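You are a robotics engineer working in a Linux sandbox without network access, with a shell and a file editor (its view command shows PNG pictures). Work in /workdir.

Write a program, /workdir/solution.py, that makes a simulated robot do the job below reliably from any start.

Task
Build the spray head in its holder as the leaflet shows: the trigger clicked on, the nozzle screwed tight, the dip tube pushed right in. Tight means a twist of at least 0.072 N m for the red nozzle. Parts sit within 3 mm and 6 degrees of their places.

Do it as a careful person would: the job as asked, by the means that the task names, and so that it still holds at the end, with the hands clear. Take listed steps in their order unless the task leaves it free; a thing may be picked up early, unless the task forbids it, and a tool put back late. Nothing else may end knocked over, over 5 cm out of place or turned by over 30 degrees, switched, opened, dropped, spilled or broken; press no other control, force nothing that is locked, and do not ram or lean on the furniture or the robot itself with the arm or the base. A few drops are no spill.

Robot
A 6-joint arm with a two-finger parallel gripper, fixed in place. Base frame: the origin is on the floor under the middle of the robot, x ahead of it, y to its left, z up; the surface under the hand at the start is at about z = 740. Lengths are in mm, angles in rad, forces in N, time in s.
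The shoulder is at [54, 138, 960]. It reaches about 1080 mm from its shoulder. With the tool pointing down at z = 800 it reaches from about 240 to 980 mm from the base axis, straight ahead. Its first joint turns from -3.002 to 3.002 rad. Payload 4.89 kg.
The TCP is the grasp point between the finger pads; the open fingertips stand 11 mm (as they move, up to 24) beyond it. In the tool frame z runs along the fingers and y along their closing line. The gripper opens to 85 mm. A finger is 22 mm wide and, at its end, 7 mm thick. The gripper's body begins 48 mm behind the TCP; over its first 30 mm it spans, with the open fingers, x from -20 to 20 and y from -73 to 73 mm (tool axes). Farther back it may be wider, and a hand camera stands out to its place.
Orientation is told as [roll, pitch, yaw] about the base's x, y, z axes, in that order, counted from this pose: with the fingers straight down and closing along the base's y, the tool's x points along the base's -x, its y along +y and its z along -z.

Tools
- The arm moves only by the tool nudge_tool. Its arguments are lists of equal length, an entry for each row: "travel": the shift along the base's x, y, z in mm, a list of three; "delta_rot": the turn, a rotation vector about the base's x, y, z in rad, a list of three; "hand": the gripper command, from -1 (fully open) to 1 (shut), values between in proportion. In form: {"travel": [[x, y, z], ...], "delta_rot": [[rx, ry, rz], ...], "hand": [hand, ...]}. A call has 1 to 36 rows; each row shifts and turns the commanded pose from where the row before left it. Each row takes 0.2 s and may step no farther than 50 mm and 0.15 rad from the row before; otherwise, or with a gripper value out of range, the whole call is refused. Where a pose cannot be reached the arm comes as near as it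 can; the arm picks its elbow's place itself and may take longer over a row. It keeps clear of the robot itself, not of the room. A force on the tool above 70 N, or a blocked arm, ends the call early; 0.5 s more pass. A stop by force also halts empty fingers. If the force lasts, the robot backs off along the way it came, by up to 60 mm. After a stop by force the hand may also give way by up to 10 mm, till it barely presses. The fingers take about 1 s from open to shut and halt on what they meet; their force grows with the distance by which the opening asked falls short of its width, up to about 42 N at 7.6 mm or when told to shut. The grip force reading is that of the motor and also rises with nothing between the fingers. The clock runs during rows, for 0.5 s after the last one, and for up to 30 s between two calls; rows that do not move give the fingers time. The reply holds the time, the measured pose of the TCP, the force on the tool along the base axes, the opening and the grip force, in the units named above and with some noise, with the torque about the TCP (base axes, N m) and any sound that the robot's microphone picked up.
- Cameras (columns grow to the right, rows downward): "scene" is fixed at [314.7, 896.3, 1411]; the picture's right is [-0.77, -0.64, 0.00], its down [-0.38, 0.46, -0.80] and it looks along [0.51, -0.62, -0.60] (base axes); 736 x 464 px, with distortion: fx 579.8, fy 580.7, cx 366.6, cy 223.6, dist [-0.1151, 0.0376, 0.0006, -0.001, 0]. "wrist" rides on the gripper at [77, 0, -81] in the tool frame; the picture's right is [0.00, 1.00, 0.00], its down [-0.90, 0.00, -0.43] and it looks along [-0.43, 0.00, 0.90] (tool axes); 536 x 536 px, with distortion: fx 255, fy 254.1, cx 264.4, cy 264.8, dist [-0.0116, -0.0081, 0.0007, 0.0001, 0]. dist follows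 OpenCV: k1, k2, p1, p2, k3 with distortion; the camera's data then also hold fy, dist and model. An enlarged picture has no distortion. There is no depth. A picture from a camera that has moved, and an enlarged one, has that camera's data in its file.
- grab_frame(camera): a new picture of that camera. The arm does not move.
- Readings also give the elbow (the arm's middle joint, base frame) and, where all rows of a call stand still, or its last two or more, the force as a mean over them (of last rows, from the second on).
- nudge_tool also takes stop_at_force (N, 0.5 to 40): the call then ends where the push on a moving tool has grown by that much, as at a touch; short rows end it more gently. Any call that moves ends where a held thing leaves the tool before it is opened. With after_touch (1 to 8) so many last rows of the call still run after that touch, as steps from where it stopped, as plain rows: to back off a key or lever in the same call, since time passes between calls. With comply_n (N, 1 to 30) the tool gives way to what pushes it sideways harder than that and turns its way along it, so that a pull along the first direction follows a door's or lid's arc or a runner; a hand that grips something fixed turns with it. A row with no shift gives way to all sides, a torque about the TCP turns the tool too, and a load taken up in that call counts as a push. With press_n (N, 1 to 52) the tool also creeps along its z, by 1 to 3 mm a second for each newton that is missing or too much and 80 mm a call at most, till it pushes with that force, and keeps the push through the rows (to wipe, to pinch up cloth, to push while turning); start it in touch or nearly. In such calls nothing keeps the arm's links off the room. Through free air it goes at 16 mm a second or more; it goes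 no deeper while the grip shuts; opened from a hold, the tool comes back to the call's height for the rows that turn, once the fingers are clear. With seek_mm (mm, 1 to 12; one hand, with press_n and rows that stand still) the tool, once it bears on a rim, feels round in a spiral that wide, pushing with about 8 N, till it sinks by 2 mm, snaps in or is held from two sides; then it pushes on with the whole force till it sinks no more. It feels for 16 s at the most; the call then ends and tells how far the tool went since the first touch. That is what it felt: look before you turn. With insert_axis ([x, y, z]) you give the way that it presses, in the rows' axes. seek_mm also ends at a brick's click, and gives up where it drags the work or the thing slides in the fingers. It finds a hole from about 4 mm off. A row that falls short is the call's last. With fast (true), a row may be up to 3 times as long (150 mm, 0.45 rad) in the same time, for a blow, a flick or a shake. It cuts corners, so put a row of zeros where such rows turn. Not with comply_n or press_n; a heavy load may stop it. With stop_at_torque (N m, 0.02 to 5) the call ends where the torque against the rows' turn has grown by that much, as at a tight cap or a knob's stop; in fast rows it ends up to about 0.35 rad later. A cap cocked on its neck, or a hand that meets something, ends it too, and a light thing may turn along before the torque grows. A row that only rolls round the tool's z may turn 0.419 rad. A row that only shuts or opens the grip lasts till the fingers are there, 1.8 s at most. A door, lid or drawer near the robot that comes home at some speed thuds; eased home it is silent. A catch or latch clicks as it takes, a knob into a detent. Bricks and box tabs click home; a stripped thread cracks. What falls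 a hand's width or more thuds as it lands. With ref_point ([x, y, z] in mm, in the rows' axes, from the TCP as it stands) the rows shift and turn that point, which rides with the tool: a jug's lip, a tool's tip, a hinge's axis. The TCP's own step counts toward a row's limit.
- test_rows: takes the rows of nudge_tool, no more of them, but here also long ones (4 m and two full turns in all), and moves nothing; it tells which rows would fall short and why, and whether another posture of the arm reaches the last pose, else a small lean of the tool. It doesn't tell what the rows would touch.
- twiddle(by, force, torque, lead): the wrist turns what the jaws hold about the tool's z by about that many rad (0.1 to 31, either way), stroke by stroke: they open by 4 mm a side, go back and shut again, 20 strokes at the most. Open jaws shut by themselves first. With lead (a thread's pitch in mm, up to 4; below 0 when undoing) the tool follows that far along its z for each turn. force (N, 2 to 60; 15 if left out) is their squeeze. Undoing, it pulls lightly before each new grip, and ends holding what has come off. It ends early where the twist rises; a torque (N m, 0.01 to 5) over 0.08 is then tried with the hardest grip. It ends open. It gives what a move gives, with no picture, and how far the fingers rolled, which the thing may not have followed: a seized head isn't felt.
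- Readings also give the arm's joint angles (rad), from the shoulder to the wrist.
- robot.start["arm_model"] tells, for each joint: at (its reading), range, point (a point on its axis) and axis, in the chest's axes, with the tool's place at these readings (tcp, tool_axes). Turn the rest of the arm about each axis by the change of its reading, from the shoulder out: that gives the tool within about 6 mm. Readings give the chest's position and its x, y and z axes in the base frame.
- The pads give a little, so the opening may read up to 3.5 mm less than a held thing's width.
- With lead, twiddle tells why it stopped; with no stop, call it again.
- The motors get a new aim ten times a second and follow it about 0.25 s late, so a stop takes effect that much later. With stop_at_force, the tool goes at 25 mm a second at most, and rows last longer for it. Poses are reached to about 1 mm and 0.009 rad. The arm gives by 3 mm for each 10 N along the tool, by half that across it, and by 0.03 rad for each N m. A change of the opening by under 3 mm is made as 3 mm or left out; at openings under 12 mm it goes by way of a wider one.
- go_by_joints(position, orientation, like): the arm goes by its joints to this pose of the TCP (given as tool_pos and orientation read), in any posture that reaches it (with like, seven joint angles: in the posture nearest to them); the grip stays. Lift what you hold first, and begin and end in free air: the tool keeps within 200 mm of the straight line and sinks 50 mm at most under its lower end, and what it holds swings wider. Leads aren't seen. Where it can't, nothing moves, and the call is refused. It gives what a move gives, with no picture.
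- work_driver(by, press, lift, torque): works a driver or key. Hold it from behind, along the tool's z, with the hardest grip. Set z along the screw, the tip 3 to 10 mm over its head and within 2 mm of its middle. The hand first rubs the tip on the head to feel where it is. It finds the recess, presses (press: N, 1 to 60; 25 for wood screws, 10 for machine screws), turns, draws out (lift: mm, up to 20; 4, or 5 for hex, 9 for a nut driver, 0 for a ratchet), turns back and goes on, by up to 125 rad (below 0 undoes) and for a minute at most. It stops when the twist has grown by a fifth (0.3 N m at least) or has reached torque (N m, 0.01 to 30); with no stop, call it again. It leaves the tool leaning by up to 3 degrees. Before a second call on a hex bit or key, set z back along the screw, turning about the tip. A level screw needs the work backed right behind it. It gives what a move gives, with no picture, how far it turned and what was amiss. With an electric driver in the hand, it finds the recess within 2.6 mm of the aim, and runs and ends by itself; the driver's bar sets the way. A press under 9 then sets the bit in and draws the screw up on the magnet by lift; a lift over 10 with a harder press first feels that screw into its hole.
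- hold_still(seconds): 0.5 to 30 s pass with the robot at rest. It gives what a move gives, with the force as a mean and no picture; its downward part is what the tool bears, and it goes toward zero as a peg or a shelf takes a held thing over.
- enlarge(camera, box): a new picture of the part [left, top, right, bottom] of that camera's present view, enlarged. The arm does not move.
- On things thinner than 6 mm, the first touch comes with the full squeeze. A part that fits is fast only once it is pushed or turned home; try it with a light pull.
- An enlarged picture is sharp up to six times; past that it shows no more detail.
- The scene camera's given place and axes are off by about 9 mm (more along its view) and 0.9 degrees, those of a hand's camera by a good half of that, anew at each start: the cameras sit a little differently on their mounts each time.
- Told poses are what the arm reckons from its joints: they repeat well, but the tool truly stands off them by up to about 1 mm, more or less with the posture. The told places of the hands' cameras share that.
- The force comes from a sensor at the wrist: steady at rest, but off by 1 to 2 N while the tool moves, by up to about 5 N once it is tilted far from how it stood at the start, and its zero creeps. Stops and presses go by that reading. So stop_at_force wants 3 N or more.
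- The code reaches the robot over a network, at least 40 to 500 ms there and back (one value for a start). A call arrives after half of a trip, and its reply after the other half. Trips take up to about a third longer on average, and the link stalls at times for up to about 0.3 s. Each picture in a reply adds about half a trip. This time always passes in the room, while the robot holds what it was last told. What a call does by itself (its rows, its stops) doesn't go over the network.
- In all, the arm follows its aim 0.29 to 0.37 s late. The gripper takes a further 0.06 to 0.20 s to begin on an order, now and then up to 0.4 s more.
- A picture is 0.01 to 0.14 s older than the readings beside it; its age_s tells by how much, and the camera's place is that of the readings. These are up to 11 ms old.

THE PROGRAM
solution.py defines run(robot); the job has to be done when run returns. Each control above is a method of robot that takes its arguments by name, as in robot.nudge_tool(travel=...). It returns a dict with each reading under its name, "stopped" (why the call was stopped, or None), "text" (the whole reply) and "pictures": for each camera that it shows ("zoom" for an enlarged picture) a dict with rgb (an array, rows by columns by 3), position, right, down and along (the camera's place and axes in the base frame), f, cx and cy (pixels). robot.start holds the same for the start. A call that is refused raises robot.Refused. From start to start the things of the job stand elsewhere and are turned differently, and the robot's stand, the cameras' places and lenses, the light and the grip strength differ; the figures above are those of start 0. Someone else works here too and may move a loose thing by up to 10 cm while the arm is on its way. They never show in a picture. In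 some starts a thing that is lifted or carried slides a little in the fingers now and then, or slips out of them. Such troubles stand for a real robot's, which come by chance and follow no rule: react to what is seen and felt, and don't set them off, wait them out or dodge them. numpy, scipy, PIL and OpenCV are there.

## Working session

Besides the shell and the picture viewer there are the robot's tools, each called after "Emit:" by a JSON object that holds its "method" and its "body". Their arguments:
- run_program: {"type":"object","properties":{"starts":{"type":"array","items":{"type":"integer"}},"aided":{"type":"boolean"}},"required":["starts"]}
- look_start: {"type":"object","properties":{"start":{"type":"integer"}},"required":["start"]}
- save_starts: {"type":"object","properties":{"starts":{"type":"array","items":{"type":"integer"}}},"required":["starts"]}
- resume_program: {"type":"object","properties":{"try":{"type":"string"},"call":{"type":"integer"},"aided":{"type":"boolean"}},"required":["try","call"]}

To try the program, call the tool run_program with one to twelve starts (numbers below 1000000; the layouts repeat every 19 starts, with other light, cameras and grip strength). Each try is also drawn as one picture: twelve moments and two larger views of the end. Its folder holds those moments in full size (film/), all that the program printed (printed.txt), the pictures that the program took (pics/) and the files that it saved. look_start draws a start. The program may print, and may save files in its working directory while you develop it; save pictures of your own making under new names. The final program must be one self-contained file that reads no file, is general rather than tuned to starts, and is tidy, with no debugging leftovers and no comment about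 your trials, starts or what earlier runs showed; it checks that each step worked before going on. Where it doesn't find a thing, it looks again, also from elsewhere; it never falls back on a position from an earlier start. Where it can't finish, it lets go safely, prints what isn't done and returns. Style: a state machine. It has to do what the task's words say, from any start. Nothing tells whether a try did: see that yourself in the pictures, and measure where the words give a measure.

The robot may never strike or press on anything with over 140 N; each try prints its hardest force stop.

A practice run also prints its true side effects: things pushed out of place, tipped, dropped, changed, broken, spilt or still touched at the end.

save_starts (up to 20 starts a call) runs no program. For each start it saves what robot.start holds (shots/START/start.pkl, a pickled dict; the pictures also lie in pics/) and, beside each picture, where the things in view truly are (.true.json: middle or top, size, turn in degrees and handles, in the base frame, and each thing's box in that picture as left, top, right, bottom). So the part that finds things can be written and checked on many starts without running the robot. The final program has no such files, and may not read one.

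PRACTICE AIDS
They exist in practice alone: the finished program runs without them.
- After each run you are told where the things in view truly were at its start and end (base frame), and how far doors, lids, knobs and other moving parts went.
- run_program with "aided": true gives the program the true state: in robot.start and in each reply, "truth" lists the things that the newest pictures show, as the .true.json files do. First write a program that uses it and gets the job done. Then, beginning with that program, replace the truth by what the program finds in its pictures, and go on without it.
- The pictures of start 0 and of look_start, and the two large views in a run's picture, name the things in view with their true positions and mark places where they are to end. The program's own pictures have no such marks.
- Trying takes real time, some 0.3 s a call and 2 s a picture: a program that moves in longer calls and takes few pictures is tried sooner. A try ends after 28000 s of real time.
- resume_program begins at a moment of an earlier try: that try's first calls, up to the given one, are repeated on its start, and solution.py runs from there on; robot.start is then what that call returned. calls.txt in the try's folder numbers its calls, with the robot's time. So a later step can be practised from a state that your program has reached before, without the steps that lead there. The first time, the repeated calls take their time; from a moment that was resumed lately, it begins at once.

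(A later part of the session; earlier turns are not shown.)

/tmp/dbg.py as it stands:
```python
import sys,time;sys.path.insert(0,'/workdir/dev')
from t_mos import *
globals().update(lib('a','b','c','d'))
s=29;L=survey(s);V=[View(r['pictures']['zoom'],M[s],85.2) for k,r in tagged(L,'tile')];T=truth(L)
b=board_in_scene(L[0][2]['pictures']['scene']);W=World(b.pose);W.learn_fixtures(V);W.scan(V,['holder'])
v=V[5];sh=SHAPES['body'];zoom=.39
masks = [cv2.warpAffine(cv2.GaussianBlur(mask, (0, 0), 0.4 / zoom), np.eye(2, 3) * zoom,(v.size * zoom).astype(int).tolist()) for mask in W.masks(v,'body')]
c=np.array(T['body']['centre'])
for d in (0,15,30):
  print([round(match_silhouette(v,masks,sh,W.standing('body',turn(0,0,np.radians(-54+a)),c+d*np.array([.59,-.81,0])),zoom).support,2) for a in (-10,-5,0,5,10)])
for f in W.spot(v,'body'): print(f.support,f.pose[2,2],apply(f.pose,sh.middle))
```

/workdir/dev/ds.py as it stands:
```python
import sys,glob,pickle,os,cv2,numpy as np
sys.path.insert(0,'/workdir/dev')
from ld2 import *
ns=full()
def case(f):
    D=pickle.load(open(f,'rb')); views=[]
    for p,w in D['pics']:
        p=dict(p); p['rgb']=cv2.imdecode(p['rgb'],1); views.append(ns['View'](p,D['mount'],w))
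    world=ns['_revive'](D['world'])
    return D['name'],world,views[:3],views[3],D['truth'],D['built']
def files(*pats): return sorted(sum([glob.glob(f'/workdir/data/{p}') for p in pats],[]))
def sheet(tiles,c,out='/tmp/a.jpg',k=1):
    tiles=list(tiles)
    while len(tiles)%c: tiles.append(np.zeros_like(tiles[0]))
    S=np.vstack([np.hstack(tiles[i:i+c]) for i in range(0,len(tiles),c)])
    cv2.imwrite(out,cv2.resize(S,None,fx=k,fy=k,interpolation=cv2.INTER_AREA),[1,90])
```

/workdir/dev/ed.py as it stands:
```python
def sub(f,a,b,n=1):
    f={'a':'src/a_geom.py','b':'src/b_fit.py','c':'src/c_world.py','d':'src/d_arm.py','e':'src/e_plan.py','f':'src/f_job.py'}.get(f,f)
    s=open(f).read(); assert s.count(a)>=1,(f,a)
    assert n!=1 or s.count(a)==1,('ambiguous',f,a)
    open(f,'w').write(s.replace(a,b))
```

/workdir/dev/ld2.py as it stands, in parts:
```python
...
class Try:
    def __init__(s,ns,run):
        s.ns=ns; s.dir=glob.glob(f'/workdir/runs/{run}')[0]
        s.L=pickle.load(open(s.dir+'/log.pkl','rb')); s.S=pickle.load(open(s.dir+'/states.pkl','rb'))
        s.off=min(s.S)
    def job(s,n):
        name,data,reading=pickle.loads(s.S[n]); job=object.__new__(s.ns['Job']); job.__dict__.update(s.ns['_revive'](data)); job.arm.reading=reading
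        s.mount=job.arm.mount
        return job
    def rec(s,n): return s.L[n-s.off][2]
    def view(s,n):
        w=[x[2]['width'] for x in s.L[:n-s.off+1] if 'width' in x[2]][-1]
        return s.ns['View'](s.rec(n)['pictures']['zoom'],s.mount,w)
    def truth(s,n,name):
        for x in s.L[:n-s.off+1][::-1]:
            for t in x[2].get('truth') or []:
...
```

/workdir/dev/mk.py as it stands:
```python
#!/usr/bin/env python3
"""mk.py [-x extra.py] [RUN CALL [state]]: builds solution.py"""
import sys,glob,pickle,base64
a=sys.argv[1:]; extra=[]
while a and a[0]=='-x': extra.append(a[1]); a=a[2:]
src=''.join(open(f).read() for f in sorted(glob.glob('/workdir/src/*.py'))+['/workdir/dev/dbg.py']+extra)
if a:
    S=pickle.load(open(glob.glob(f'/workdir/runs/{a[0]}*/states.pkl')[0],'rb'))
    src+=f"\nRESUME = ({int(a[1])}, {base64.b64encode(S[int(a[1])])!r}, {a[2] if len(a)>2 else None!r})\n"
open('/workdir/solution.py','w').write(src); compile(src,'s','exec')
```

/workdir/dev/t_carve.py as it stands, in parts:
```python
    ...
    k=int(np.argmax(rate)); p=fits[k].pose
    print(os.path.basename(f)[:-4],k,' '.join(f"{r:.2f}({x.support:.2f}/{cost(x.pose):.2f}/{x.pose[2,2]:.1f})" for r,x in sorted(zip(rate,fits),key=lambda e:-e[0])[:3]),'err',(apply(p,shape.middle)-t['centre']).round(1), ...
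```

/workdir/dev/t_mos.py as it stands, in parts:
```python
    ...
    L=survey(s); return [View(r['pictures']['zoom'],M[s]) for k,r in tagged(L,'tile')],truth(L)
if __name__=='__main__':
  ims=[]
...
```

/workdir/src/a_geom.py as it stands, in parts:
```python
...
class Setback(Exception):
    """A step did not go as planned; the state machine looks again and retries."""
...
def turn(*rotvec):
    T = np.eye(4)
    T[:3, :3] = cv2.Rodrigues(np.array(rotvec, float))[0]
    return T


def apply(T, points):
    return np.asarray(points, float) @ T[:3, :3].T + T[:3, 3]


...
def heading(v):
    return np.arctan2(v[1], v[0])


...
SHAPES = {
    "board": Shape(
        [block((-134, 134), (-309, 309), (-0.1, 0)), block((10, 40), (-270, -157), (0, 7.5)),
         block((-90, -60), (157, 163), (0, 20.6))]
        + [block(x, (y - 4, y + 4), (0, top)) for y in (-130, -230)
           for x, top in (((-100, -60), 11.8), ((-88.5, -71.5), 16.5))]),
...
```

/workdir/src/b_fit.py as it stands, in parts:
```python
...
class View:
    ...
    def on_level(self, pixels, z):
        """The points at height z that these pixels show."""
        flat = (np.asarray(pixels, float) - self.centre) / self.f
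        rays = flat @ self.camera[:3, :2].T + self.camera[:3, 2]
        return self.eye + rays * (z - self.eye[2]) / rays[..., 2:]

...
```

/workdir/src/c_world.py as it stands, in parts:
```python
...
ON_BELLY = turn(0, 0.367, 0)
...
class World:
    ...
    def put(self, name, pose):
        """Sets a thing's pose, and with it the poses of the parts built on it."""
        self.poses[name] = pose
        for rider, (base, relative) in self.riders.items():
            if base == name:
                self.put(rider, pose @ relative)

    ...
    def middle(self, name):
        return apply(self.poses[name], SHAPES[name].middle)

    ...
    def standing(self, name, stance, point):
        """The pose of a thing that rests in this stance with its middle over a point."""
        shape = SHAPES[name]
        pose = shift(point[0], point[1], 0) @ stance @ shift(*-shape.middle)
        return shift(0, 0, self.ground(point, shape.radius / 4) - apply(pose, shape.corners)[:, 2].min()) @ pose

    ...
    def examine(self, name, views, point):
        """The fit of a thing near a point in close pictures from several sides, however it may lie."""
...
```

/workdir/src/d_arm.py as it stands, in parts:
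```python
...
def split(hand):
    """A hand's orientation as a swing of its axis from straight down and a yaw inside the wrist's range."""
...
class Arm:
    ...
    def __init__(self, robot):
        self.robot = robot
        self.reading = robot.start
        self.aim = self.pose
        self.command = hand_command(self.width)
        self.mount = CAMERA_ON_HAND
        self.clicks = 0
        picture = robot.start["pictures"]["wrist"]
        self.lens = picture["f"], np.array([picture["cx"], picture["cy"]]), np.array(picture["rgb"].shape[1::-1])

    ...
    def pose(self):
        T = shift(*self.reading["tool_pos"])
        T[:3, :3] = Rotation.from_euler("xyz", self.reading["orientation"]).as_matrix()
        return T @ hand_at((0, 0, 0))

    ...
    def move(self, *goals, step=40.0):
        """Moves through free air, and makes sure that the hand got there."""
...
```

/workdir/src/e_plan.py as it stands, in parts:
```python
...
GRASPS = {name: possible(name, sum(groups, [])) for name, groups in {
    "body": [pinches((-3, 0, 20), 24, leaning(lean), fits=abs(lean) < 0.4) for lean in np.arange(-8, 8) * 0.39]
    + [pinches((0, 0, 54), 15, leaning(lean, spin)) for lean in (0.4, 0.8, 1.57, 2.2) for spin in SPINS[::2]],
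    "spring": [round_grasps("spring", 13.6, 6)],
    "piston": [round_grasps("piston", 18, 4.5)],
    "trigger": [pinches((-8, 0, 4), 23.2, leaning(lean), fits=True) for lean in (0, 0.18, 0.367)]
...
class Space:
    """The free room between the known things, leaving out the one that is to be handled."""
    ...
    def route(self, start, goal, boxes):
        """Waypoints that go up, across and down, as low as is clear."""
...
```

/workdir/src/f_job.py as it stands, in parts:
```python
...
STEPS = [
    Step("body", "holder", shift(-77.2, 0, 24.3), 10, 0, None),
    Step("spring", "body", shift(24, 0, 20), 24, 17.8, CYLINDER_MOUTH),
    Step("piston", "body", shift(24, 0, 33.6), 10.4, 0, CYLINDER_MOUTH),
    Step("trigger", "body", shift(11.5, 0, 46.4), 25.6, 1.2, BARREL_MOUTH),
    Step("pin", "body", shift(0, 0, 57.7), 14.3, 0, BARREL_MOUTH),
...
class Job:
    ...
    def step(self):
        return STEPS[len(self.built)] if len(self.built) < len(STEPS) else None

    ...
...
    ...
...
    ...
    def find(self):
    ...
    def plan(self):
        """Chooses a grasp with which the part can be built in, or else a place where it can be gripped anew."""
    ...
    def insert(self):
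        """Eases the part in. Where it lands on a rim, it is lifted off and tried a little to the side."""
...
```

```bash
import sys; sys.path.insert(0,'/workdir/dev')
from ed import *
sub('b','''        self.blockers = [(fingers(width), self.hand)]
''','''        self.fingers = fingers(width)
        self.blockers = [(self.fingers, self.hand)]
''')
sub('c','''        polygons = [p for shape, pose in view.blockers for p in view.outlines(shape, pose)]
''','''        polygons = view.outlines(view.fingers, view.hand)
''')
sub('c','''        self.mirages = []
''','''        self.mirages = []   # places where a closer look did not find a thing
        self.snags = []     # hand poses at which a grip failed
''')
EOF
cat > src/f_job.py <<'EOF'


# ---------------------------------------------------------------- the job

# seat: the part's final pose on its base. Counted out along the seat's z, it stands free of the base
# at clear and is set on at loose. mouth: the piece of the base that it is lined up with (middle, radius).
Step = namedtuple("Step", "part base seat clear loose mouth")
CYLINDER_MOUTH, BARREL_MOUTH = (CYLINDER_TOP[:3, 3], 15), (BARREL_TOP[:3, 3], 14)
STEPS = [
    Step("body", "holder", shift(-77.2, 0, 24.3), 10, 0, None),
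    Step("spring", "body", shift(24, 0, 20), 24, 17.8, CYLINDER_MOUTH),
    Step("piston", "body", shift(24, 0, 33.6), 10.4, 0, CYLINDER_MOUTH),
    Step("trigger", "body", shift(11.5, 0, 46.4), 25.6, 1.2, BARREL_MOUTH),
    Step("pin", "body", shift(0, 0, 57.7), 14.3, 0, BARREL_MOUTH),
    Step("nozzle", "body", shift(0, 0, 60), 18, 4.7, BARREL_MOUTH),
    Step("tube", "holder", shift(-77.2, 0, 24.3) @ COLLAR @ shift(0, 0, 8), 27, 5, None),
]
CAMERA_SIDES = {"trigger": (-1, 0, 0), "tube": (0, 0, 1)}  # in the part's frame: from where the camera sees most
SIDESTEPS = [(0, 0), (0, 0.7), (0, -0.7), (1, 0), (-1, 0), (0, 1.4), (0, -1.4), (1.8, 0.4), (-1.8, -0.4)]
STANDPOINTS = [((0, 0), (70, 95), (70, -95)), ((20, 25), (120, 40), (20, -70))]  # of the camera: back, left
OPEN = 85.0
NOZZLE_TORQUE = 0.12
MOST_DETOURS = 14  # setbacks and changes of grip, for each part


class Job:
    """The state machine: each state is a method that returns the next one."""

    def __init__(self, robot):
        self.arm = Arm(robot)
        self.world = World(board_in_scene(robot.start["pictures"]["scene"]).pose)
        self.built = []
        self.held = None                # the part's pose in the hand's frame
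        self.slack = 0                  # how far off that may be
        self.hold = self.place = None   # where the part is gripped, and where it is let go
        self.for_seat = False           # whether that place is its seat
        self.fastened = False           # whether its click, twist or push has been felt
        self.holder_known = False
        self.detours = self.surveys = 0

    def run(self):
        state = self.calibrate
        state = getattr(self, 'resumed', state)  #DBG
        while state:
            dstate(self, state)  #DBG
            try:
                state = state()
            except (Setback, self.arm.robot.Refused, ValueError, LookupError, cv2.error) as setback:
                dtrace(setback)  #DBG
                last_resorts = {self.give_up: self.set_free, self.set_free: None}
                state = last_resorts.get(state, self.after_setback(setback, self.recover))

    def after_setback(self, what, state):
        """The state to go on with, unless too much has gone wrong."""
        print(f"setback: {what}")
        dbg(f"setback: {what}")  #DBG
        self.detours += 1
        return state if self.detours <= MOST_DETOURS else self.give_up

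    @property
    def step(self):
        return STEPS[len(self.built)] if len(self.built) < len(STEPS) else None

    @property
    def seat(self):
        return self.world.poses[self.step.base] @ self.step.seat

    @property
    def from_seat(self):
        """Where the held part is, counted from its seat; z runs out of the seat."""
        return apply(inv(self.seat) @ self.arm.pose @ self.held, SHAPES[self.step.part].middle) - SHAPES[self.step.part].middle

    @property
    def fastening(self):
        """The state that makes the part fast, or None if it only lies in its seat."""
        return {"trigger": self.click_trigger, "nozzle": self.screw_nozzle, "tube": self.push_tube}.get(self.step.part)

    @property
    def loose_things(self):
        return [name for name in KINDS if name not in self.built and (self.held is None or name != self.step.part)]

    @property
    def gripping(self):
        return self.held is not None and self.arm.width > 1.2

    def over_seat(self, out, dx=0.0, dy=0.0):
        """The hand pose that holds the part this far out from its seat."""
        return self.seat @ shift(dx, dy, out) @ self.place.pose @ inv(self.held)

    # ---- moving and looking

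    def boxes(self, opened):
        """The room that the hand takes up to an opening, or else with the part that it holds."""
        if self.held is None:
            return hand_boxes(self.arm.width, max(opened, self.arm.width))
        corners = apply(self.held, SHAPES[self.step.part].corners)
        corners[:, 1] = abs(corners[:, 1])
        part = np.c_[corners.min(0) * (1, 0, 1) - self.slack * np.array((1, 0, 1)), corners.max(0) + self.slack]
        return np.r_[hand_boxes(self.arm.width, self.arm.width), [part.ravel()]]

    def travel(self, goal):
        self.arm.move(*Space(self.world).route(self.arm.aim, goal, self.boxes(0)) or [goal])
        if self.held is not None and not self.gripping:
            raise Setback(f"the {self.step.part} has left the fingers")

    def look_at(self, point, radius, height, back=0, left=0):
        self.travel(Space(self.world).viewpoint(point, height, back, left, self.boxes(OPEN)))
        if self.held is None and self.arm.width < OPEN - 3:
            self.arm.set_grip(OPEN)
        return self.arm.look(point, radius)

    def shot(self, view, name, focus=None):
        """A picture and a thing's shape, with the other things marked as standing in the way."""
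        world, view = self.world, copy(view)
        point = world.middle(name) if name in world.poses else self.arm.pose[:3, 3]
        near = [other for other in KINDS if other in world.poses and norm(world.middle(other) - point) < 150]
        view.focus = focus
        view.blockers = view.blockers + [(SHAPES[other], world.poses[other]) for other in near if other != name]
        if self.held is not None and name != self.step.part:
            view.blockers.append((SHAPES[self.step.part], view.hand @ self.held))
        return view, SHAPES[name]

    def study(self, name):
        """Looks at a thing from three sides, and updates its pose and those of its close neighbours."""
        world, shape, point = self.world, SHAPES[name], self.world.middle(name)
        first, *others = STANDPOINTS[self.detours // 2 % 2]
        wides = [self.look_at(point, shape.radius + 100, 250, *first)]
        neighbours = [other for other in self.loose_things if other in world.poses and other not in (name, "holder")]
        for other in [name] + [other for other in neighbours if wides[0].shows(wides[0].project(world.middle(other)))]:
            world.recheck(wides[0], other)
        if name not in world.poses:
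            world.mirages.append((name, point))
            raise Setback(f"the {name} is not where it was")
        point, radius = world.middle(name), shape.radius + 8
        close = [other for other in neighbours
                 if other in world.poses and name != "holder" and world.distance(name, other) < 40]
        views = [self.arm.look(point, radius)]
        for back, left in others:
            views.append(self.look_at(point, radius, 220, back, left))
            wides += [self.arm.look(point, shape.radius + 80)] if close else []
        fit = world.examine(name, [self.shot(view, name)[0] for view in views], point)
        dbg('study', name, close, fit.support, pp(fit.pose), 'middle', apply(fit.pose, shape.middle), tr(name))  #DBG
        dov(name, [self.shot(view, name)[0] for view in views], [(shape, fit.pose)])  #DBG
        if fit.support < 0.5:
            world.mirages.append((name, point))
            world.forget(name)
            raise Setback(f"what looked like the {name} is something else")
        world.put(name, fit.pose)
        for other in close:
            fit = world.settle(other, wides, world.poses[other])
            if fit.support - world.unlikeliness(other, fit.pose) > 0.6:
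                world.put(other, fit.pose)

    def confirm(self, view, name, focus=None):
        """Corrects a thing's place on its level from one close picture; it must not have moved far."""
        pose = self.world.poses[name]
        if focus and len(self.shot(view, name, focus)[0].edges(SHAPES[name], pose, 450)[0]) < 40:
            focus = None
        turns = focus is None and not (KINDS[name].is_round and abs(pose[2, 2]) > 0.7)
        fit = locate([self.shot(view, name, focus)], pose, (2, 2, 0, 0, 0, 0.02 * turns))
        dbg('confirm', name, focus is not None, round(fit.support, 2), (fit.pose - pose)[:3, 3], rotvec(fit.pose @ inv(pose))[2])  #DBG
        dov('confirm' + name, [self.shot(view, name, focus)[0]], [(SHAPES[name], fit.pose)])  #DBG
        if fit.support < 0.45:
            raise Setback(f"the {name} has moved")
        self.world.put(name, fit.pose)

    def check_in_hand(self):
        """Measures how the part sits between the pads: as it was gripped, or slid and tipped."""
        name, shape = self.step.part, SHAPES[self.step.part]
        views = [self.arm.look(apply(self.arm.pose @ self.held, middle), radius + 12)
                 for middle, radius in shape.ends or [(shape.middle, shape.radius)]]
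        shots = [(self.shot(view, name)[0].in_frame(view.hand), shape) for view in views]
        firm = locate(shots, self.held, (2, 0.3, 0, 0.01, 0, 0.02))
        slid = locate(shots, self.held, (5, 0.3, 6, 0.01, 0.15, 0.02))
        for fit in (firm, slid):  #DBG
            dbg('in hand', name, round(fit.support, 2), apply(fit.pose, shape.middle) - apply(self.held, shape.middle), rotvec(fit.pose @ inv(self.held)))  #DBG
        fit = slid if slid.support > firm.support + 0.12 else firm
        dov('hand' + name, [s[0] for s in shots], [(shape, fit.pose)])  #DBG
        if fit.support < 0.45:
            self.slack, self.for_seat = 10 + shape.radius / 3, False
            raise Setback(f"the {name} is not held as planned")
        self.held = fit.pose

    def line_up(self, wanted, measure):
        """Brings the hand to the pose that wanted() gives, which each call of measure() makes more exact."""
        for _ in range(3):
            before = wanted()
            measure()
            dbg('line up', (wanted() - before)[:3, 3], rotvec(wanted() @ inv(before)))  #DBG
            self.arm.move(wanted())
            if norm((wanted() - before)[:3, 3]) < 1.2:
                break

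    def let_go(self, pose):
        """Opens the fingers round a part that now rests at this pose, and draws them clear of it."""
        name, arm = self.step.part, self.arm
        arm.set_grip(self.place.opening)
        self.held, self.slack = None, 0
        self.world.put(name, pose)
        if arm.feel(-arm.aim[:3, 2] * Space(self.world).standoff(arm.aim, self.place.opening), 4) > 2:
            raise Setback(f"the fingers caught on the {name}")

    def draw_out(self):
        """Takes the held part off its seat, if it is on it, along the way in."""
        step, arm = self.step, self.arm
        if step.base in self.world.poses and norm(self.from_seat[:2]) < 6 and -10 < self.from_seat[2] < step.clear + 2:
            if step.part == "nozzle" and self.from_seat[2] < step.loose - 1:
                arm.screw(-20, 3 * NOZZLE_TORQUE)
                arm.set_grip(0)
            if arm.feel(self.seat[:3, 2] * max(step.clear + 3 - self.from_seat[2], 1), 2) > 2:
                raise Setback(f"the {step.part} is stuck")

    def retreat(self):
        """Lifts the hand clear of everything, with the part if it still has it."""
        arm = self.arm
        if self.gripping:
            self.draw_out()
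        elif self.held is not None:
            name, point = self.step.part, apply(arm.pose @ self.held, SHAPES[self.step.part].middle)
            self.world.put(name, self.world.standing(name, KINDS[name].stances[0], point))
            self.held, self.slack = None, 0
        elif arm.pose[2, 3] < BOARD_Z + 120:
            arm.feel(-arm.aim[:3, 2] * 25, 4)
        arm.feel(UP * np.clip(BOARD_Z + 160 - arm.pose[2, 3], 2, 80), 4)

    def resting_place(self):
        """The best place to put the held part down."""
        name, space = self.step.part, Space(self.world)
        places = [place for pose in space.resting_poses(name, self.arm.pose[:3, 3])
                  for place in space.releases(name, pose, self.hold.grasp)]
        if not places:
            raise Setback(f"there is no place to put the {name} down")
        return max(places, key=lambda place: place.merit)

    def seat_places(self, space, grasps):
        """The holds at the seat that these grasps allow. Their poses are counted from the seat."""
        name, lifted = self.step.part, raised(self.seat @ shift(0, 0, self.step.loose), 1.5)
        poses = [pose for pose in likenesses(name, lifted) if pose[:3, 2] @ lifted[:3, 2] > 0.9]
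        places = space.holds(poses, [grasp for grasp in grasps if grasp.fits], 1.0)
        places = [place for place in places if place.grasp.hand[:3, 0] @ CAMERA_SIDES.get(name, 0 * UP) >= 0] or places
        return [place._replace(pose=inv(lifted) @ place.pose) for place in places]

    # ---- states

    def calibrate(self):
        """Finds where the camera truly sits on the hand, from pictures of the pads."""
        shots = []
        for width in (70, 30):
            self.arm.set_grip(width)
            view = self.arm.look(apply(self.arm.pose, (5, 0, 5)), width / 2 + 22)
            view = view.in_frame(view.hand)
            view.blockers = []
            shots.append((view, pads(self.arm.width)))
        rough = search(shots, np.eye(4), (14, 12, 16, 0, 0, 0), 4)
        fit = refine(shots, rough, np.array((10, 10, 10, 0.03, 0.03, 0.03)), (9, 7, 5, 3, 2.5, 2.5))
        dbg('calibration', fit.support)  #DBG
        if fit.support < 0.7:
            raise Setback("the pads do not show clearly")
        self.arm.mount = inv(fit.pose) @ self.arm.mount
        return self.survey

    def survey(self):
        """Looks over the whole workplace for the things that are missing, each time from other places."""
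        world = self.world
        radius = 150 + 20 * min(self.surveys, 2)
        height, back, left = [(320, 30, 0), (300, 90, 60), (340, 0, -60)][self.surveys % 3]
        self.surveys += 1
        tiles = [(-100, -240), (-100, 0), (-100, 240), (90, 240), (90, 0), (90, -240)]
        views = [self.look_at(apply(world.poses["board"], (x, y, 0)), radius, height, back, left) for x, y in tiles]
        world.learn_fixtures(views)
        world.scan(views, [name for name in self.loose_things if name not in world.poses])
        dbg('survey', {n: world.middle(n).round() for n in world.poses})  #DBG
        for name in ("holder", self.step.part):
            if name in self.loose_things and name not in world.poses:
                raise Setback(f"the {name} is not to be seen")
        return self.find

    def find(self):
        names = ["holder"] * (not self.holder_known) + [self.step.part] * (self.held is None)
        if any(name not in self.world.poses for name in names):
            return self.survey
        for name in names:
            self.study(name)
            self.holder_known = True
        return self.plan if self.held is None else self.replan

    def plan(self):
        """Chooses a grasp with which the part can be built in, or else a place where it can be gripped anew."""
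        name = self.step.part
        space, poses = Space(self.world, name), likenesses(name, self.world.poses[name])
        places = self.seat_places(space, GRASPS[name])
        pairs = [(hold, place) for place in places for hold in space.holds(poses, [place.grasp])]
        self.for_seat = any(hold.merit > -2 for hold, _ in pairs)
        if self.for_seat:
            self.hold, self.place = max(pairs, key=lambda pair: pair[0].merit + pair[1].merit)
        else:
            holds = space.holds(poses, GRASPS[name]) or space.holds(poses, GRASPS[name], 0.2, 1.5)
            if not holds or not places:
                raise Setback(f"there is no room to grip the {name}")
            self.hold, self.place = space.regrasp(name, holds, [place.grasp for place in places])
        dbg('plan', self.for_seat, [g is self.hold.grasp for g in GRASPS[name]].index(True), self.hold.merit, self.hold.opening, pp(self.hold.pose @ self.hold.grasp.hand), self.place.merit, pp(self.place.pose @ self.place.grasp.hand))  #DBG
        return self.pick

    def replan(self):
        """With the part in the hand after a setback: tries its seat once more, or else puts it down."""
        places = self.seat_places(Space(self.world), [self.hold.grasp]) if self.for_seat else []
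        self.for_seat = False
        self.place = places[0] if places else self.resting_place()
        return self.carry if places else self.put_down

    def pick(self):
        name, arm, world, hold = self.step.part, self.arm, self.world, self.hold
        world.put(name, hold.pose)
        space, hand, wide = Space(world), hold.pose @ hold.grasp.hand, hold.opening + 10
        lift = max(1.4 - space.over_ground(hand, hand_boxes(hold.grasp.width, hold.opening)), 0)
        standoff = space.standoff(hand, wide)

        def ready():
            return backed(raised(world.poses[name] @ hold.grasp.hand, lift), standoff)

        arm.set_grip(wide)
        self.travel(ready())
        self.line_up(ready, lambda: self.confirm(arm.look(world.middle(name), SHAPES[name].radius + 8), name))
        arm.set_grip(hold.opening)
        short = arm.feel(hand[:3, 2] * standoff, 3)
        if short > 2.5:
            world.snags.append(hand)
            raise Setback(f"the fingers met something on the way down to the {name}")
        arm.set_grip(0)
        dbg('gripped', arm.width, 'of', hold.grasp.width, 'short', short, 'standoff', standoff, arm.force, arm.reading['ft_torque'])  #DBG
        if not -3.8 < arm.width - hold.grasp.width < 2:
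            world.snags.append(hand)
            arm.set_grip(hold.opening)
            raise Setback(f"the {name} is not between the fingers")
        self.held, self.fastened = inv(backed(ready(), short - standoff)) @ world.poses[name], False
        world.forget(name)
        self.draw_out()
        if arm.feel(UP * 25, 5) > 2:
            raise Setback(f"the {name} is caught on something")
        return self.carry if self.for_seat else self.put_down

    def put_down(self):
        """Rests the part on the board, to be gripped anew."""
        arm, hover = self.arm, 12 + SHAPES[self.step.part].radius / 4 + self.slack
        self.detours += 1
        self.travel(raised(self.place.pose, hover) @ inv(self.held))
        if not arm.feel(-UP * (hover - 7), 3):
            arm.feel(-UP * (12 + self.slack), 1)
        dbg('put down', (arm.pose @ self.held - self.place.pose)[:3, 3])  #DBG
        self.let_go(self.place.pose)
        return self.find if self.detours <= MOST_DETOURS else self.give_up

    def carry(self):
        """Brings the part over its seat and lines it up there."""
        step, arm = self.step, self.arm
        lift, radius = {"body": (5, 45), "trigger": (5, 45), "tube": (40, 130)}.get(step.part, (5, 30))

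        def ready():
            return raised(self.over_seat(step.clear + 3), lift)

        def measure():
            self.check_in_hand()
            self.confirm(arm.look(apply(self.seat, (0, 0, step.clear)), radius), step.base, step.mouth)

        self.check_in_hand()
        self.travel(raised(ready(), 25))
        if arm.feel(-UP * 25, 3) > 1.5:
            raise Setback(f"the {step.part} met something above its seat")
        self.line_up(ready, measure)
        return self.lay_tube if step.part == "tube" else self.insert

    def lay_tube(self):
        """Lowers the tube into the guide's slot. Where it lands on the funnel, it is tried a little to the side."""
        arm, holder, out = self.arm, self.world.poses["holder"], self.step.clear + 3
        if arm.feel(-UP * 28, 3) > 1.5:
            raise Setback("the tube met something above the guide")
        for aside in (0, 0.8, -0.8, 1.6, -1.6, 2.4, -2.4):
            self.world.put("holder", holder @ shift(0, aside, 0))
            arm.move(raised(self.over_seat(out), 12))
            short = arm.feel(-UP * 12)
            dbg('lay', aside, short, arm.force)  #DBG
            if short < 1.2:
                return self.insert
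            arm.move(raised(self.over_seat(out), 12))
        raise Setback("the tube does not go into the guide")

    def insert(self):
        """Eases the part in. Where it lands on a rim, it is lifted off and tried a little to the side."""
        step, arm, way = self.step, self.arm, -self.seat[:3, 2]
        out, arm.clicks = self.from_seat[2], 0
        for dx, dy in SIDESTEPS:
            arm.move(self.over_seat(out, dx, dy))
            short = arm.feel(way * (out - step.loose + 2.5 * (step.part != "spring")), 1)
            dbg('insert', dx, dy, short, 'out', self.from_seat[2], arm.force)  #DBG
            if not self.gripping:
                raise Setback(f"the {step.part} has left the fingers")
            if self.from_seat[2] < step.loose + 3:
                return self.fastening or self.release
            out = self.from_seat[2] + 2
            arm.move(self.over_seat(out, dx, dy))
        raise Setback(f"the {step.part} does not go in")

    def click_trigger(self):
        if not self.arm.clicks:
            self.arm.press(-self.seat[:3, 2], 32, 5)
        self.fastened = self.arm.clicks > 0
        return self.release

    def screw_nozzle(self):
        self.fastened = self.arm.screw(25, NOZZLE_TORQUE) or self.arm.screw(15, NOZZLE_TORQUE)
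        return self.release

    def push_tube(self):
        """Pushes the tube to the bottom of its socket, with less force than would slide the holder."""
        self.fastened = self.arm.press(-self.seat[:3, 2], 7, 10)
        return self.release

    def release(self):
        self.let_go(self.seat)
        return self.inspect

    def inspect(self):
        """Makes sure by pictures that the part sits in its place. If it sits badly, it is fitted anew."""
        step, world = self.step, self.world
        name, shape = step.part, SHAPES[step.part]
        world.put(name, self.seat)
        for standpoints in STANDPOINTS:
            views = [self.look_at(world.middle(name), shape.radius + 12, 230, back, left) for back, left in standpoints]
            base = locate([self.shot(view, step.base) for view in views], world.poses[step.base], (2, 2, 0, 0, 0, 0.02))
            dbg('base', base.support, (base.pose - world.poses[step.base])[:3, 3], rotvec(base.pose @ inv(world.poses[step.base]))[2])  #DBG
            if base.support > 0.5:
                world.put(step.base, base.pose)
            shots, home = [self.shot(view, name) for view in views], self.seat
            fit = locate(shots, slide(shots, home, 20) if shape.ends else home, (2.5, 2.5, 2.5, 0.03, 0.03, 0.03))
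            offset = inv(home) @ fit.pose
            across, along = np.split(apply(offset, shape.middle) - shape.middle, [2])
            dbg('AFTER', name, fit.support, world.presence(shots, name, fit.pose), across, along, np.arccos(offset[2, 2]), self.fastened, tr(name), tr('body'))  #DBG
            dov('after' + name, [s[0] for s in shots], [(shape, fit.pose)])  #DBG
            if ((self.fastened or not self.fastening) and world.presence(shots, name, fit.pose) > 0.42
                    and norm(across) < 3 and norm(along) < 2.2 and offset[2, 2] > np.cos(0.1)):
                world.mount(name, step.base, fit.pose)
                self.built.append(name)
                self.detours = 0
                return self.find if self.step else self.finish
        fits = [locate(shots, home @ shift(0, 0, out), (4, 4, 4, 0.2, 0.2, 0.1)) for out in (3, 8, 13)]
        fit = max([fit] + fits, key=lambda fit: world.presence(shots, name, fit.pose))
        if world.presence(shots, name, fit.pose) > 0.42:
            world.put(name, fit.pose)
            return self.after_setback(f"the {name} is not home", self.plan)
        world.put(name, world.standing(name, KINDS[name].stances[0], world.middle(name)))
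        self.holder_known = False
        return self.after_setback(f"the {name} is not in its place", self.find)

    def finish(self):
        """A last look at the whole head."""
        views = [self.look_at(self.world.middle("body"), 70, 260, 70, left) for left in (95, -95)]
        amiss = []
        for name in ("body", "trigger", "nozzle"):
            shots = [self.shot(view, name) for view in views]
            fit = locate(shots, self.world.poses[name], (2, 2, 1, 0, 0, 0.02))
            dbg('FINAL', name, fit.support, self.world.presence(shots, name, fit.pose), tr(name))  #DBG
            if self.world.presence(shots, name, fit.pose) < 0.42:
                amiss.append(name)
        dbg('FINAL', tr('holder'), tr('tube'))  #DBG
        print("not done, out of place: " + ", ".join(amiss) if amiss else "done: the spray head is built")

    def recover(self):
        """Gets the hand into free air. A part that was lost over its seat may have fallen into it."""
        carried = self.held is not None
        over_seat = carried and self.step.base in self.world.poses and norm(self.from_seat[:2]) < 15
        self.holder_known &= not (carried and self.gripping)
        self.retreat()
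        if over_seat and self.held is None:
            return self.inspect
        return self.find if self.surveys else self.calibrate

    def give_up(self):
        print("not done: " + ", ".join(step.part for step in STEPS[len(self.built):]))
        self.retreat()
        if self.held is not None:
            self.place = self.resting_place()
            self.put_down()
            self.retreat()

    def set_free(self):
        """The last resort: lowers what the hand holds until it rests, lets go and moves clear."""
        if self.gripping:
            self.arm.feel(-UP * (self.arm.pose[2, 3] - TABLE_Z), 3)
            self.arm.set_grip(self.hold.opening)
        self.arm.feel(UP * 80, 4)
EOF
python3 - <<'EOF'
import sys; sys.path.insert(0,'/workdir/dev')
from ed import *
f='dev/dbg.py'
sub(f,'''def dbg(*a):
    print(f"[{_G['n']}]", *[round(float(x), 3) if isinstance(x, (float, np.floating)) else x for x in a])
''','''def dbg(*a):
    if _G['robot'] and not _G.get('file'): _G['file'] = open('debug.txt', 'w', buffering=1)
    print(f"[{_G['n']}]", *[round(float(x), 3) if isinstance(x, (float, np.floating)) else x for x in a], file=_G.get('file'))
def dtrace(e):
    if not isinstance(e, Setback):
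        import traceback
        dbg('EXCEPTION', traceback.format_exc()); print('EXCEPTION', repr(e))
''')
sub(f,'''d['pictures'] = {c: dict(p) for c, p in r.get('pictures', {}).items()}''','''d['pictures'] = {c: {k: v for k, v in p.items() if k != 'rgb'} for c, p in r.get('pictures', {}).items()}''')
sub(f,'''    robot = _Rec(robot)
''','''    robot = _G['robot'] = _Rec(robot)
''')
sub(f,'''f"t={job.arm.reading['time']:.0f}")''','''f"t={job.arm.reading['time']:.0f}", f"cpu={_time.process_time():.0f}")''')
sub('dev/rep.py',"txt=open(d+'/printed.txt').read();","txt=open(d+('/debug.txt' if os.path.exists(d+'/debug.txt') else '/printed.txt')).read(); pr=open(d+'/printed.txt').read().strip().splitlines() or [''];")
sub('dev/rep.py',"[l for l in lines if l.startswith(('done','not done'))] or lines[-1][:100]","[l for l in pr if l.startswith(('done','not done','EXC'))] or pr[-1][:100]")
sub('dev/rep.py',"if l.startswith('setback'): print('    ',last,l[:150])","if re.match(r'(\\[\\d+\\] )?(setback|HOOK)',l): print('    ',l[:150])")
EOF
ls runs/022_start43/pics | sed -n '3,14p'; python3 - <<'EOF'
import pickle
L=pickle.load(open('/workdir/runs/022_start43/log.pkl','rb'))
print([(n,x[0],list(x[2]['pictures'])) for n,x in enumerate(L[:12])])
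print(sum(1 for x in L if x[2]['pictures']))
EOF
ls runs/022_start43/pics | grep -c png
```

```text
000_wrist.json
000_wrist.png
002_zoom.json
002_zoom.png
004_zoom.json
004_zoom.png
008_zoom.json
008_zoom.png
011_zoom.json
011_zoom.png
013_zoom.json
013_zoom.png
[(0, 'start', ['scene', 'wrist']), (1, 'nudge_tool', []), (2, 'enlarge', ['zoom']), (3, 'nudge_tool', []), (4, 'enlarge', ['zoom']), (5, 'nudge_tool', []), (6, 'nudge_tool', []), (7, 'enlarge', ['zoom']), (8, 'nudge_tool', []), (9, 'enlarge', ['zoom']), (10, 'nudge_tool', []), (11, 'enlarge', ['zoom'])]
116
117
```

```bash
cd /workdir; python3 - <<'EOF'
import pickle,glob
for d in sorted(glob.glob('runs/022_start4[3-9]')):
    L=pickle.load(open(d+'/log.pkl','rb'))
    for n,x in enumerate(L):
        if 'left the tool' in str(x[2].get('stopped')):
            print(d,n,[ (y[0][:5],y[2].get('width'),y[2].get('grip_force')) for y in L[n-2:n+3]], x[2]['tool_pos'])
EOF
```

```text
runs/022_start44 73 [('nudge', 12.0, 38.2), ('nudge', 12.0, 37.8), ('nudge', 0.0, 30.2), ('nudge', 20.0, 0.1), ('nudge', 20.0, 0.1)] [610.9, 43.8, 854.0]
runs/022_start46 111 [('nudge', 15.1, 31.0), ('nudge', 15.1, 31.6), ('nudge', 0.0, 24.9), ('nudge', 24.0, 0.0), ('nudge', 24.0, 0.0)] [584.1, 240.3, 840.7]
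runs/022_start46 542 [('nudge', 6.0, 29.2), ('nudge', 6.0, 29.5), ('nudge', 0.0, 24.0), ('nudge', 14.8, 0.1), ('nudge', 14.8, 0.1)] [569.4, 290.3, 884.5]
runs/022_start48 197 [('nudge', 23.1, 45.4), ('nudge', 22.8, 44.5), ('nudge', 0.0, 36.3), ('nudge', 31.8, 0.2), ('nudge', 31.8, 0.1)] [489.0, 496.1, 834.2]
runs/022_start48 324 [('nudge', 20.6, 44.8), ('nudge', 20.6, 45.2), ('nudge', 0.0, 36.3), ('nudge', 30.1, 0.0), ('nudge', 30.1, 0.0)] [493.4, 445.7, 870.4]
```

```bash
cd /workdir; python3 - <<'EOF'
import sys; sys.path.insert(0,'/workdir/dev')
from ed import *
sub('d','''                self.aim = self.pose
                return self.reading["stopped"]
''','''                self.aim = self.pose
                if "left the tool" in self.reading["stopped"]:
                    raise Setback("the part has left the fingers")
                return self.reading["stopped"]
''')
sub('f','''        self.arm.move(*Space(self.world).route(self.arm.aim, goal, self.boxes(0)) or [goal])
        if self.held is not None and not self.gripping:
            raise Setback(f"the {self.step.part} has left the fingers")
''','''        if self.held is not None and not self.gripping:
            raise Setback("the part has left the fingers")
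        self.arm.move(*Space(self.world).route(self.arm.aim, goal, self.boxes(0)) or [goal])
''')
sub('f','''                raise Setback(f"the {step.part} has left the fingers")
            if self.from_seat''','''                raise Setback("the part has left the fingers")
            if self.from_seat''')
sub('f','''    def find(self):
''','''    def find(self):
        if not self.step:
            return self.finish
''')
sub('f','''                return self.find if self.step else self.finish
''','''                return self.find
''')
sub('f','''        print("not done: " + ", ".join(step.part for step in STEPS[len(self.built):]))''','''        print("not done: " + (", ".join(step.part for step in STEPS[len(self.built):]) or "the last check"))''')
sub('dev/ld2.py','''        s.off=min(s.S)
''','''        s.off=min(s.S)
        pics=sorted(glob.glob(s.dir+'/pics/*_zoom.png'),key=lambda f:int(os.path.basename(f).split('_')[0]))
        en=[k for k,x in enumerate(s.L) if 'zoom' in x[2]['pictures'] and k>0]
        s.files=dict(zip(en[::-1],pics[::-1]))
''')
sub('dev/ld2.py','''    def rec(s,n): return s.L[n-s.off][2]
''','''    def rec(s,n):
        r=s.L[n-s.off][2]
        if 'zoom' in r['pictures'] and 'rgb' not in r['pictures']['zoom']:
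            r=dict(r,pictures=dict(zoom=dict(r['pictures']['zoom'],rgb=cv2.imread(s.files[n-s.off])[...,::-1].copy())))
        return r
''')
EOF
cat > dev/t_plan.py <<'EOF'
import sys,time; sys.path.insert(0,'/workdir/dev')
from ds import *
globals().update(ns)
for k,v in GRASPS.items(): print(k,len(v),sum(g.fits for g in v))
def mkjob(world,built):
    job=object.__new__(Job); job.world=world; world.__dict__.setdefault('snags',[]); job.built=list(built); job.held=None; job.slack=0; job.detours=0
    return job
def chain(job,name):
    out=[]
    for _ in range(4):
        t0=time.time()
        try: job.plan()
        except Setback as e: out.append(f'FAIL {e} {time.time()-t0:.1f}s'); break
        k=[g is job.hold.grasp for g in GRASPS[name]].index(True)
        h=job.hold.pose@job.hold.grasp.hand
        out.append(f"{'SEAT' if job.for_seat else 'down'} g{k} m{job.hold.merit:.1f}/{job.place.merit:.1f} lean{np.arccos(-h[2,2]):.2f} {time.time()-t0:.1f}s")
        if job.for_seat: break
        p=job.place.pose
        if name=='trigger': p=job.world.standing(name,turn(0,0,heading(p[:3,0]))@ON_BELLY,apply(p,SHAPES[name].middle))
        job.world.put(name,p)
    return ' > '.join(out)
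if __name__=='__main__':
  ns['dbg']=lambda *a:None
  for f in files(*sys.argv[1:]):
    name,w,views,wide,t,b=case(f)
    if name=='holder' or name not in w.poses: continue
    job=mkjob(w,b)
    t0=time.time(); point=views[0].on_level(views[0].size/2,apply(w.poses[name],SHAPES[name].middle)[2])
    fit=w.examine(name,[job.shot(v,name)[0] for v in views],point); t1=time.time()
    w.put(name,fit.pose)
    print(os.path.basename(f)[:-4],'%.2f'%fit.support,'err',(w.middle(name)-t['centre']).round(1),'tilt %.0f/%d'%(np.degrees(np.arccos(fit.pose[2,2].clip(-1,1))),t['tilt']),'%.1fs'%(t1-t0),'|',chain(job,name),flush=True)
EOF
timeout 550 python3 dev/t_plan.py '*022s4[79]*' '*022s42*'
```

```text
body 74 6
spring 21 1
piston 21 1
trigger 38 6
pin 21 1
nozzle 21 1
tube 14 2
body_022s42_31 0.75 err [ 1.7  0.1 -0.5] tilt 0/0 5.8s | SEAT g10 m6.6/6.3 leannan 0.1s
body_022s47_31 0.77 err [-0.7 -0.7  0.4] tilt 0/0 4.6s | SEAT g10 m5.2/6.1 lean0.00 0.1s
body_022s49_31 0.87 err [ 0.4 -0.  -0.1] tilt 0/0 4.9s | SEAT g11 m5.9/6.5 lean0.00 0.1s
nozzle_022s49_204 0.94 err [ 0.2 -0.5  0.2] tilt 90/90 4.6s | down g9 m6.9/6.9 lean0.00 6.5s > down g5 m4.6/4.6 lean0.79 1.1s > SEAT g0 m7.0/4.3 lean0.00 0.3s
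nozzle_022s49_227 0.80 err [ 0.1 -0.2  0.7] tilt 90/90 4.0s | down g5 m4.6/4.6 lean0.79 1.1s > SEAT g0 m7.0/4.3 lean0.00 0.4s
nozzle_022s49_250 0.82 err [ 0.8 -0.3 -0. ] tilt 0/0 4.0s | SEAT g0 m7.0/4.3 lean0.00 0.4s
pin_022s49_171 0.80 err [0.5 0.3 0.4] tilt 180/0 2.2s | SEAT g0 m6.9/3.0 lean0.00 0.3s
piston_022s42_122 0.77 err [ 1.2 -0.5 -0.6] tilt 51/53 3.6s | down g6 m6.6/4.5 lean0.11 1.5s > SEAT g0 m6.9/4.1 lean0.00 0.3s
piston_022s42_157 0.78 err [ 1.3 -0.4 -0.8] tilt 52/53 3.4s | down g6 m6.6/4.5 lean0.12 1.5s > SEAT g0 m6.9/4.1 lean0.00 0.3s
piston_022s42_192 0.78 err [ 1.3 -0.1 -0.9] tilt 51/53 3.5s | down g6 m6.6/4.5 lean0.11 1.5s > SEAT g0 m6.9/4.1 lean0.00 0.3s
piston_022s42_227 0.85 err [ 1.3 -0.2 -1. ] tilt 52/53 3.4s | down g6 m6.6/4.5 lean0.12 1.4s > SEAT g0 m6.9/4.1 lean0.00 0.2s
piston_022s42_262 0.83 err [ 1.4 -0.3 -0.8] tilt 52/53 3.3s | down g6 m6.6/4.5 lean0.12 1.7s > SEAT g0 m6.9/4.1 lean0.00 0.3s
piston_022s42_297 0.78 err [ 1.3 -0.3 -0.9] tilt 52/53 3.6s | down g6 m6.6/4.5 lean0.12 1.6s > SEAT g0 m6.9/4.1 lean0.00 0.3s
piston_022s42_332 0.75 err [ 1.3 -0.3 -0.9] tilt 51/53 3.5s | down g6 m6.6/4.5 lean0.11 1.5s > SEAT g0 m6.9/4.1 lean0.00 0.3s
piston_022s42_353 0.77 err [ 1.1 -0.3 -0.9] tilt 52/53 3.7s | down g6 m6.6/4.5 lean0.11 1.6s > SEAT g0 m6.9/4.1 lean0.00 0.3s
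piston_022s42_96 0.90 err [ 1.5 -0.6 -0.5] tilt 0/0 3.2s | SEAT g0 m6.9/4.1 lean0.00 0.3s
piston_022s47_215 0.92 err [-0.6 -0.4  0.4] tilt 0/0 2.8s | SEAT g0 m7.0/4.1 lean0.00 0.3s
piston_022s49_95 0.73 err [-0.   0.3  0.5] tilt 0/0 3.4s | SEAT g0 m7.0/4.2 lean0.00 0.4s
spring_022s42_65 0.77 err [ 2.  -0.5 -0.4] tilt 0/0 3.8s | SEAT g0 m7.0/2.4 lean0.00 0.3s
spring_022s47_107 0.69 err [ 0.1 -0.6 -0.4] tilt 0/0 3.8s | down g3 m5.6/5.9 lean0.35 1.8s > SEAT g0 m7.0/2.4 lean0.00 0.3s
spring_022s47_118 0.70 err [-0.1 -0.2 -1.5] tilt 0/0 4.0s | down g1 m5.5/5.5 lean0.00 1.1s > SEAT g0 m7.0/2.4 lean0.00 0.2s
spring_022s47_129 0.70 err [ 0.  -0.6 -0.2] tilt 0/0 3.7s | down g1 m5.4/5.5 lean0.00 0.8s > SEAT g0 m7.0/2.4 lean0.00 0.3s
spring_022s47_140 0.77 err [-0.1 -0.6  0.3] tilt 0/0 3.8s | down g1 m5.4/5.5 lean0.00 1.0s > SEAT g0 m7.0/2.4 lean0.00 0.2s
spring_022s47_151 0.74 err [ 0.2 -0.5 -0.4] tilt 0/0 3.5s | down g1 m5.5/5.5 lean0.00 1.1s > SEAT g0 m7.0/2.4 lean0.00 0.2s
spring_022s47_162 0.73 err [ 0.1 -0.8 -0. ] tilt 0/0 3.7s | down g3 m5.6/5.9 lean0.35 2.0s > SEAT g0 m7.0/2.4 lean0.00 0.3s
spring_022s47_173 0.73 err [ 0.1 -0.5 -0.2] tilt 0/0 3.5s | down g1 m5.5/5.5 lean0.00 2.0s > SEAT g0 m7.0/2.4 lean0.00 0.2s
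spring_022s47_184 0.73 err [-0.1 -0.6  0.4] tilt 0/0 3.8s | down g1 m5.5/5.5 lean0.00 2.3s > SEAT g0 m7.0/2.4 lean0.00 0.3s
spring_022s47_66 0.74 err [ 0.  -0.7 -0. ] tilt 0/0 4.5s | down g1 m5.4/5.5 lean0.00 0.9s > SEAT g0 m7.0/2.4 lean0.00 0.2s
spring_022s47_77 0.70 err [-0.1 -0.5 -0.8] tilt 0/0 3.5s | down g1 m5.5/5.5 lean0.00 1.1s > SEAT g0 m7.0/2.4 lean0.00 0.3s
spring_022s47_96 0.71 err [-0.  -0.5 -0.1] tilt 0/0 3.7s | down g3 m5.6/5.9 lean0.35 2.1s > SEAT g0 m7.0/2.4 lean0.00 0.3s
spring_022s49_64 0.78 err [ 0.1  0.1 -1.4] tilt 0/0 4.0s | SEAT g0 m6.9/2.6 lean0.00 0.4s
trigger_022s47_248 0.83 err [-0.8 -0.6  0.8] tilt 1/1 4.8s | SEAT g0 m5.9/3.2 lean0.01 0.2s
trigger_022s47_272 0.68 err [-0.6 -0.5  0.8] tilt 88/90 4.3s | down g32 m6.0/1.6 lean0.09 2.5s > SEAT g0 m5.8/3.2 lean0.37 0.2s
trigger_022s47_281 0.70 err [-0.7 -0.3  0.7] tilt 89/90 4.7s | down g32 m6.1/1.6 lean0.07 2.4s > SEAT g0 m5.8/3.2 lean0.37 0.2s
trigger_022s47_290 0.70 err [-0.7 -0.4  0.8] tilt 88/90 4.6s | down g32 m6.1/1.6 lean0.08 2.4s > SEAT g0 m5.8/3.2 lean0.37 0.2s
trigger_022s47_299 0.66 err [-0.6 -0.2  0.1] tilt 88/90 5.1s | down g32 m6.0/1.6 lean0.09 2.6s > SEAT g0 m5.8/3.2 lean0.37 0.2s
trigger_022s49_127 0.89 err [ 0.  -0.1 -0.4] tilt 21/21 4.4s | SEAT g4 m4.3/1.8 lean0.00 0.2s
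tube_022s49_283 0.91 err [ 0.5 -0.  -0.1] tilt 89/2 6.5s | SEAT g1 m6.4/6.4 lean0.03 0.1s/workdir/dev/t_plan.py:16: RuntimeWarning: invalid value encountered in arccos
  out.append(f"{'SEAT' if job.for_seat else 'down'} g{k} m{job.hold.merit:.1f}/{job.place.merit:.1f} lean{np.arccos(-h[2,2]):.2f} {time.time()-t0:.1f}s")
```

```bash
cd /workdir; python3 dev/mk.py
```

```text
(no output)
```

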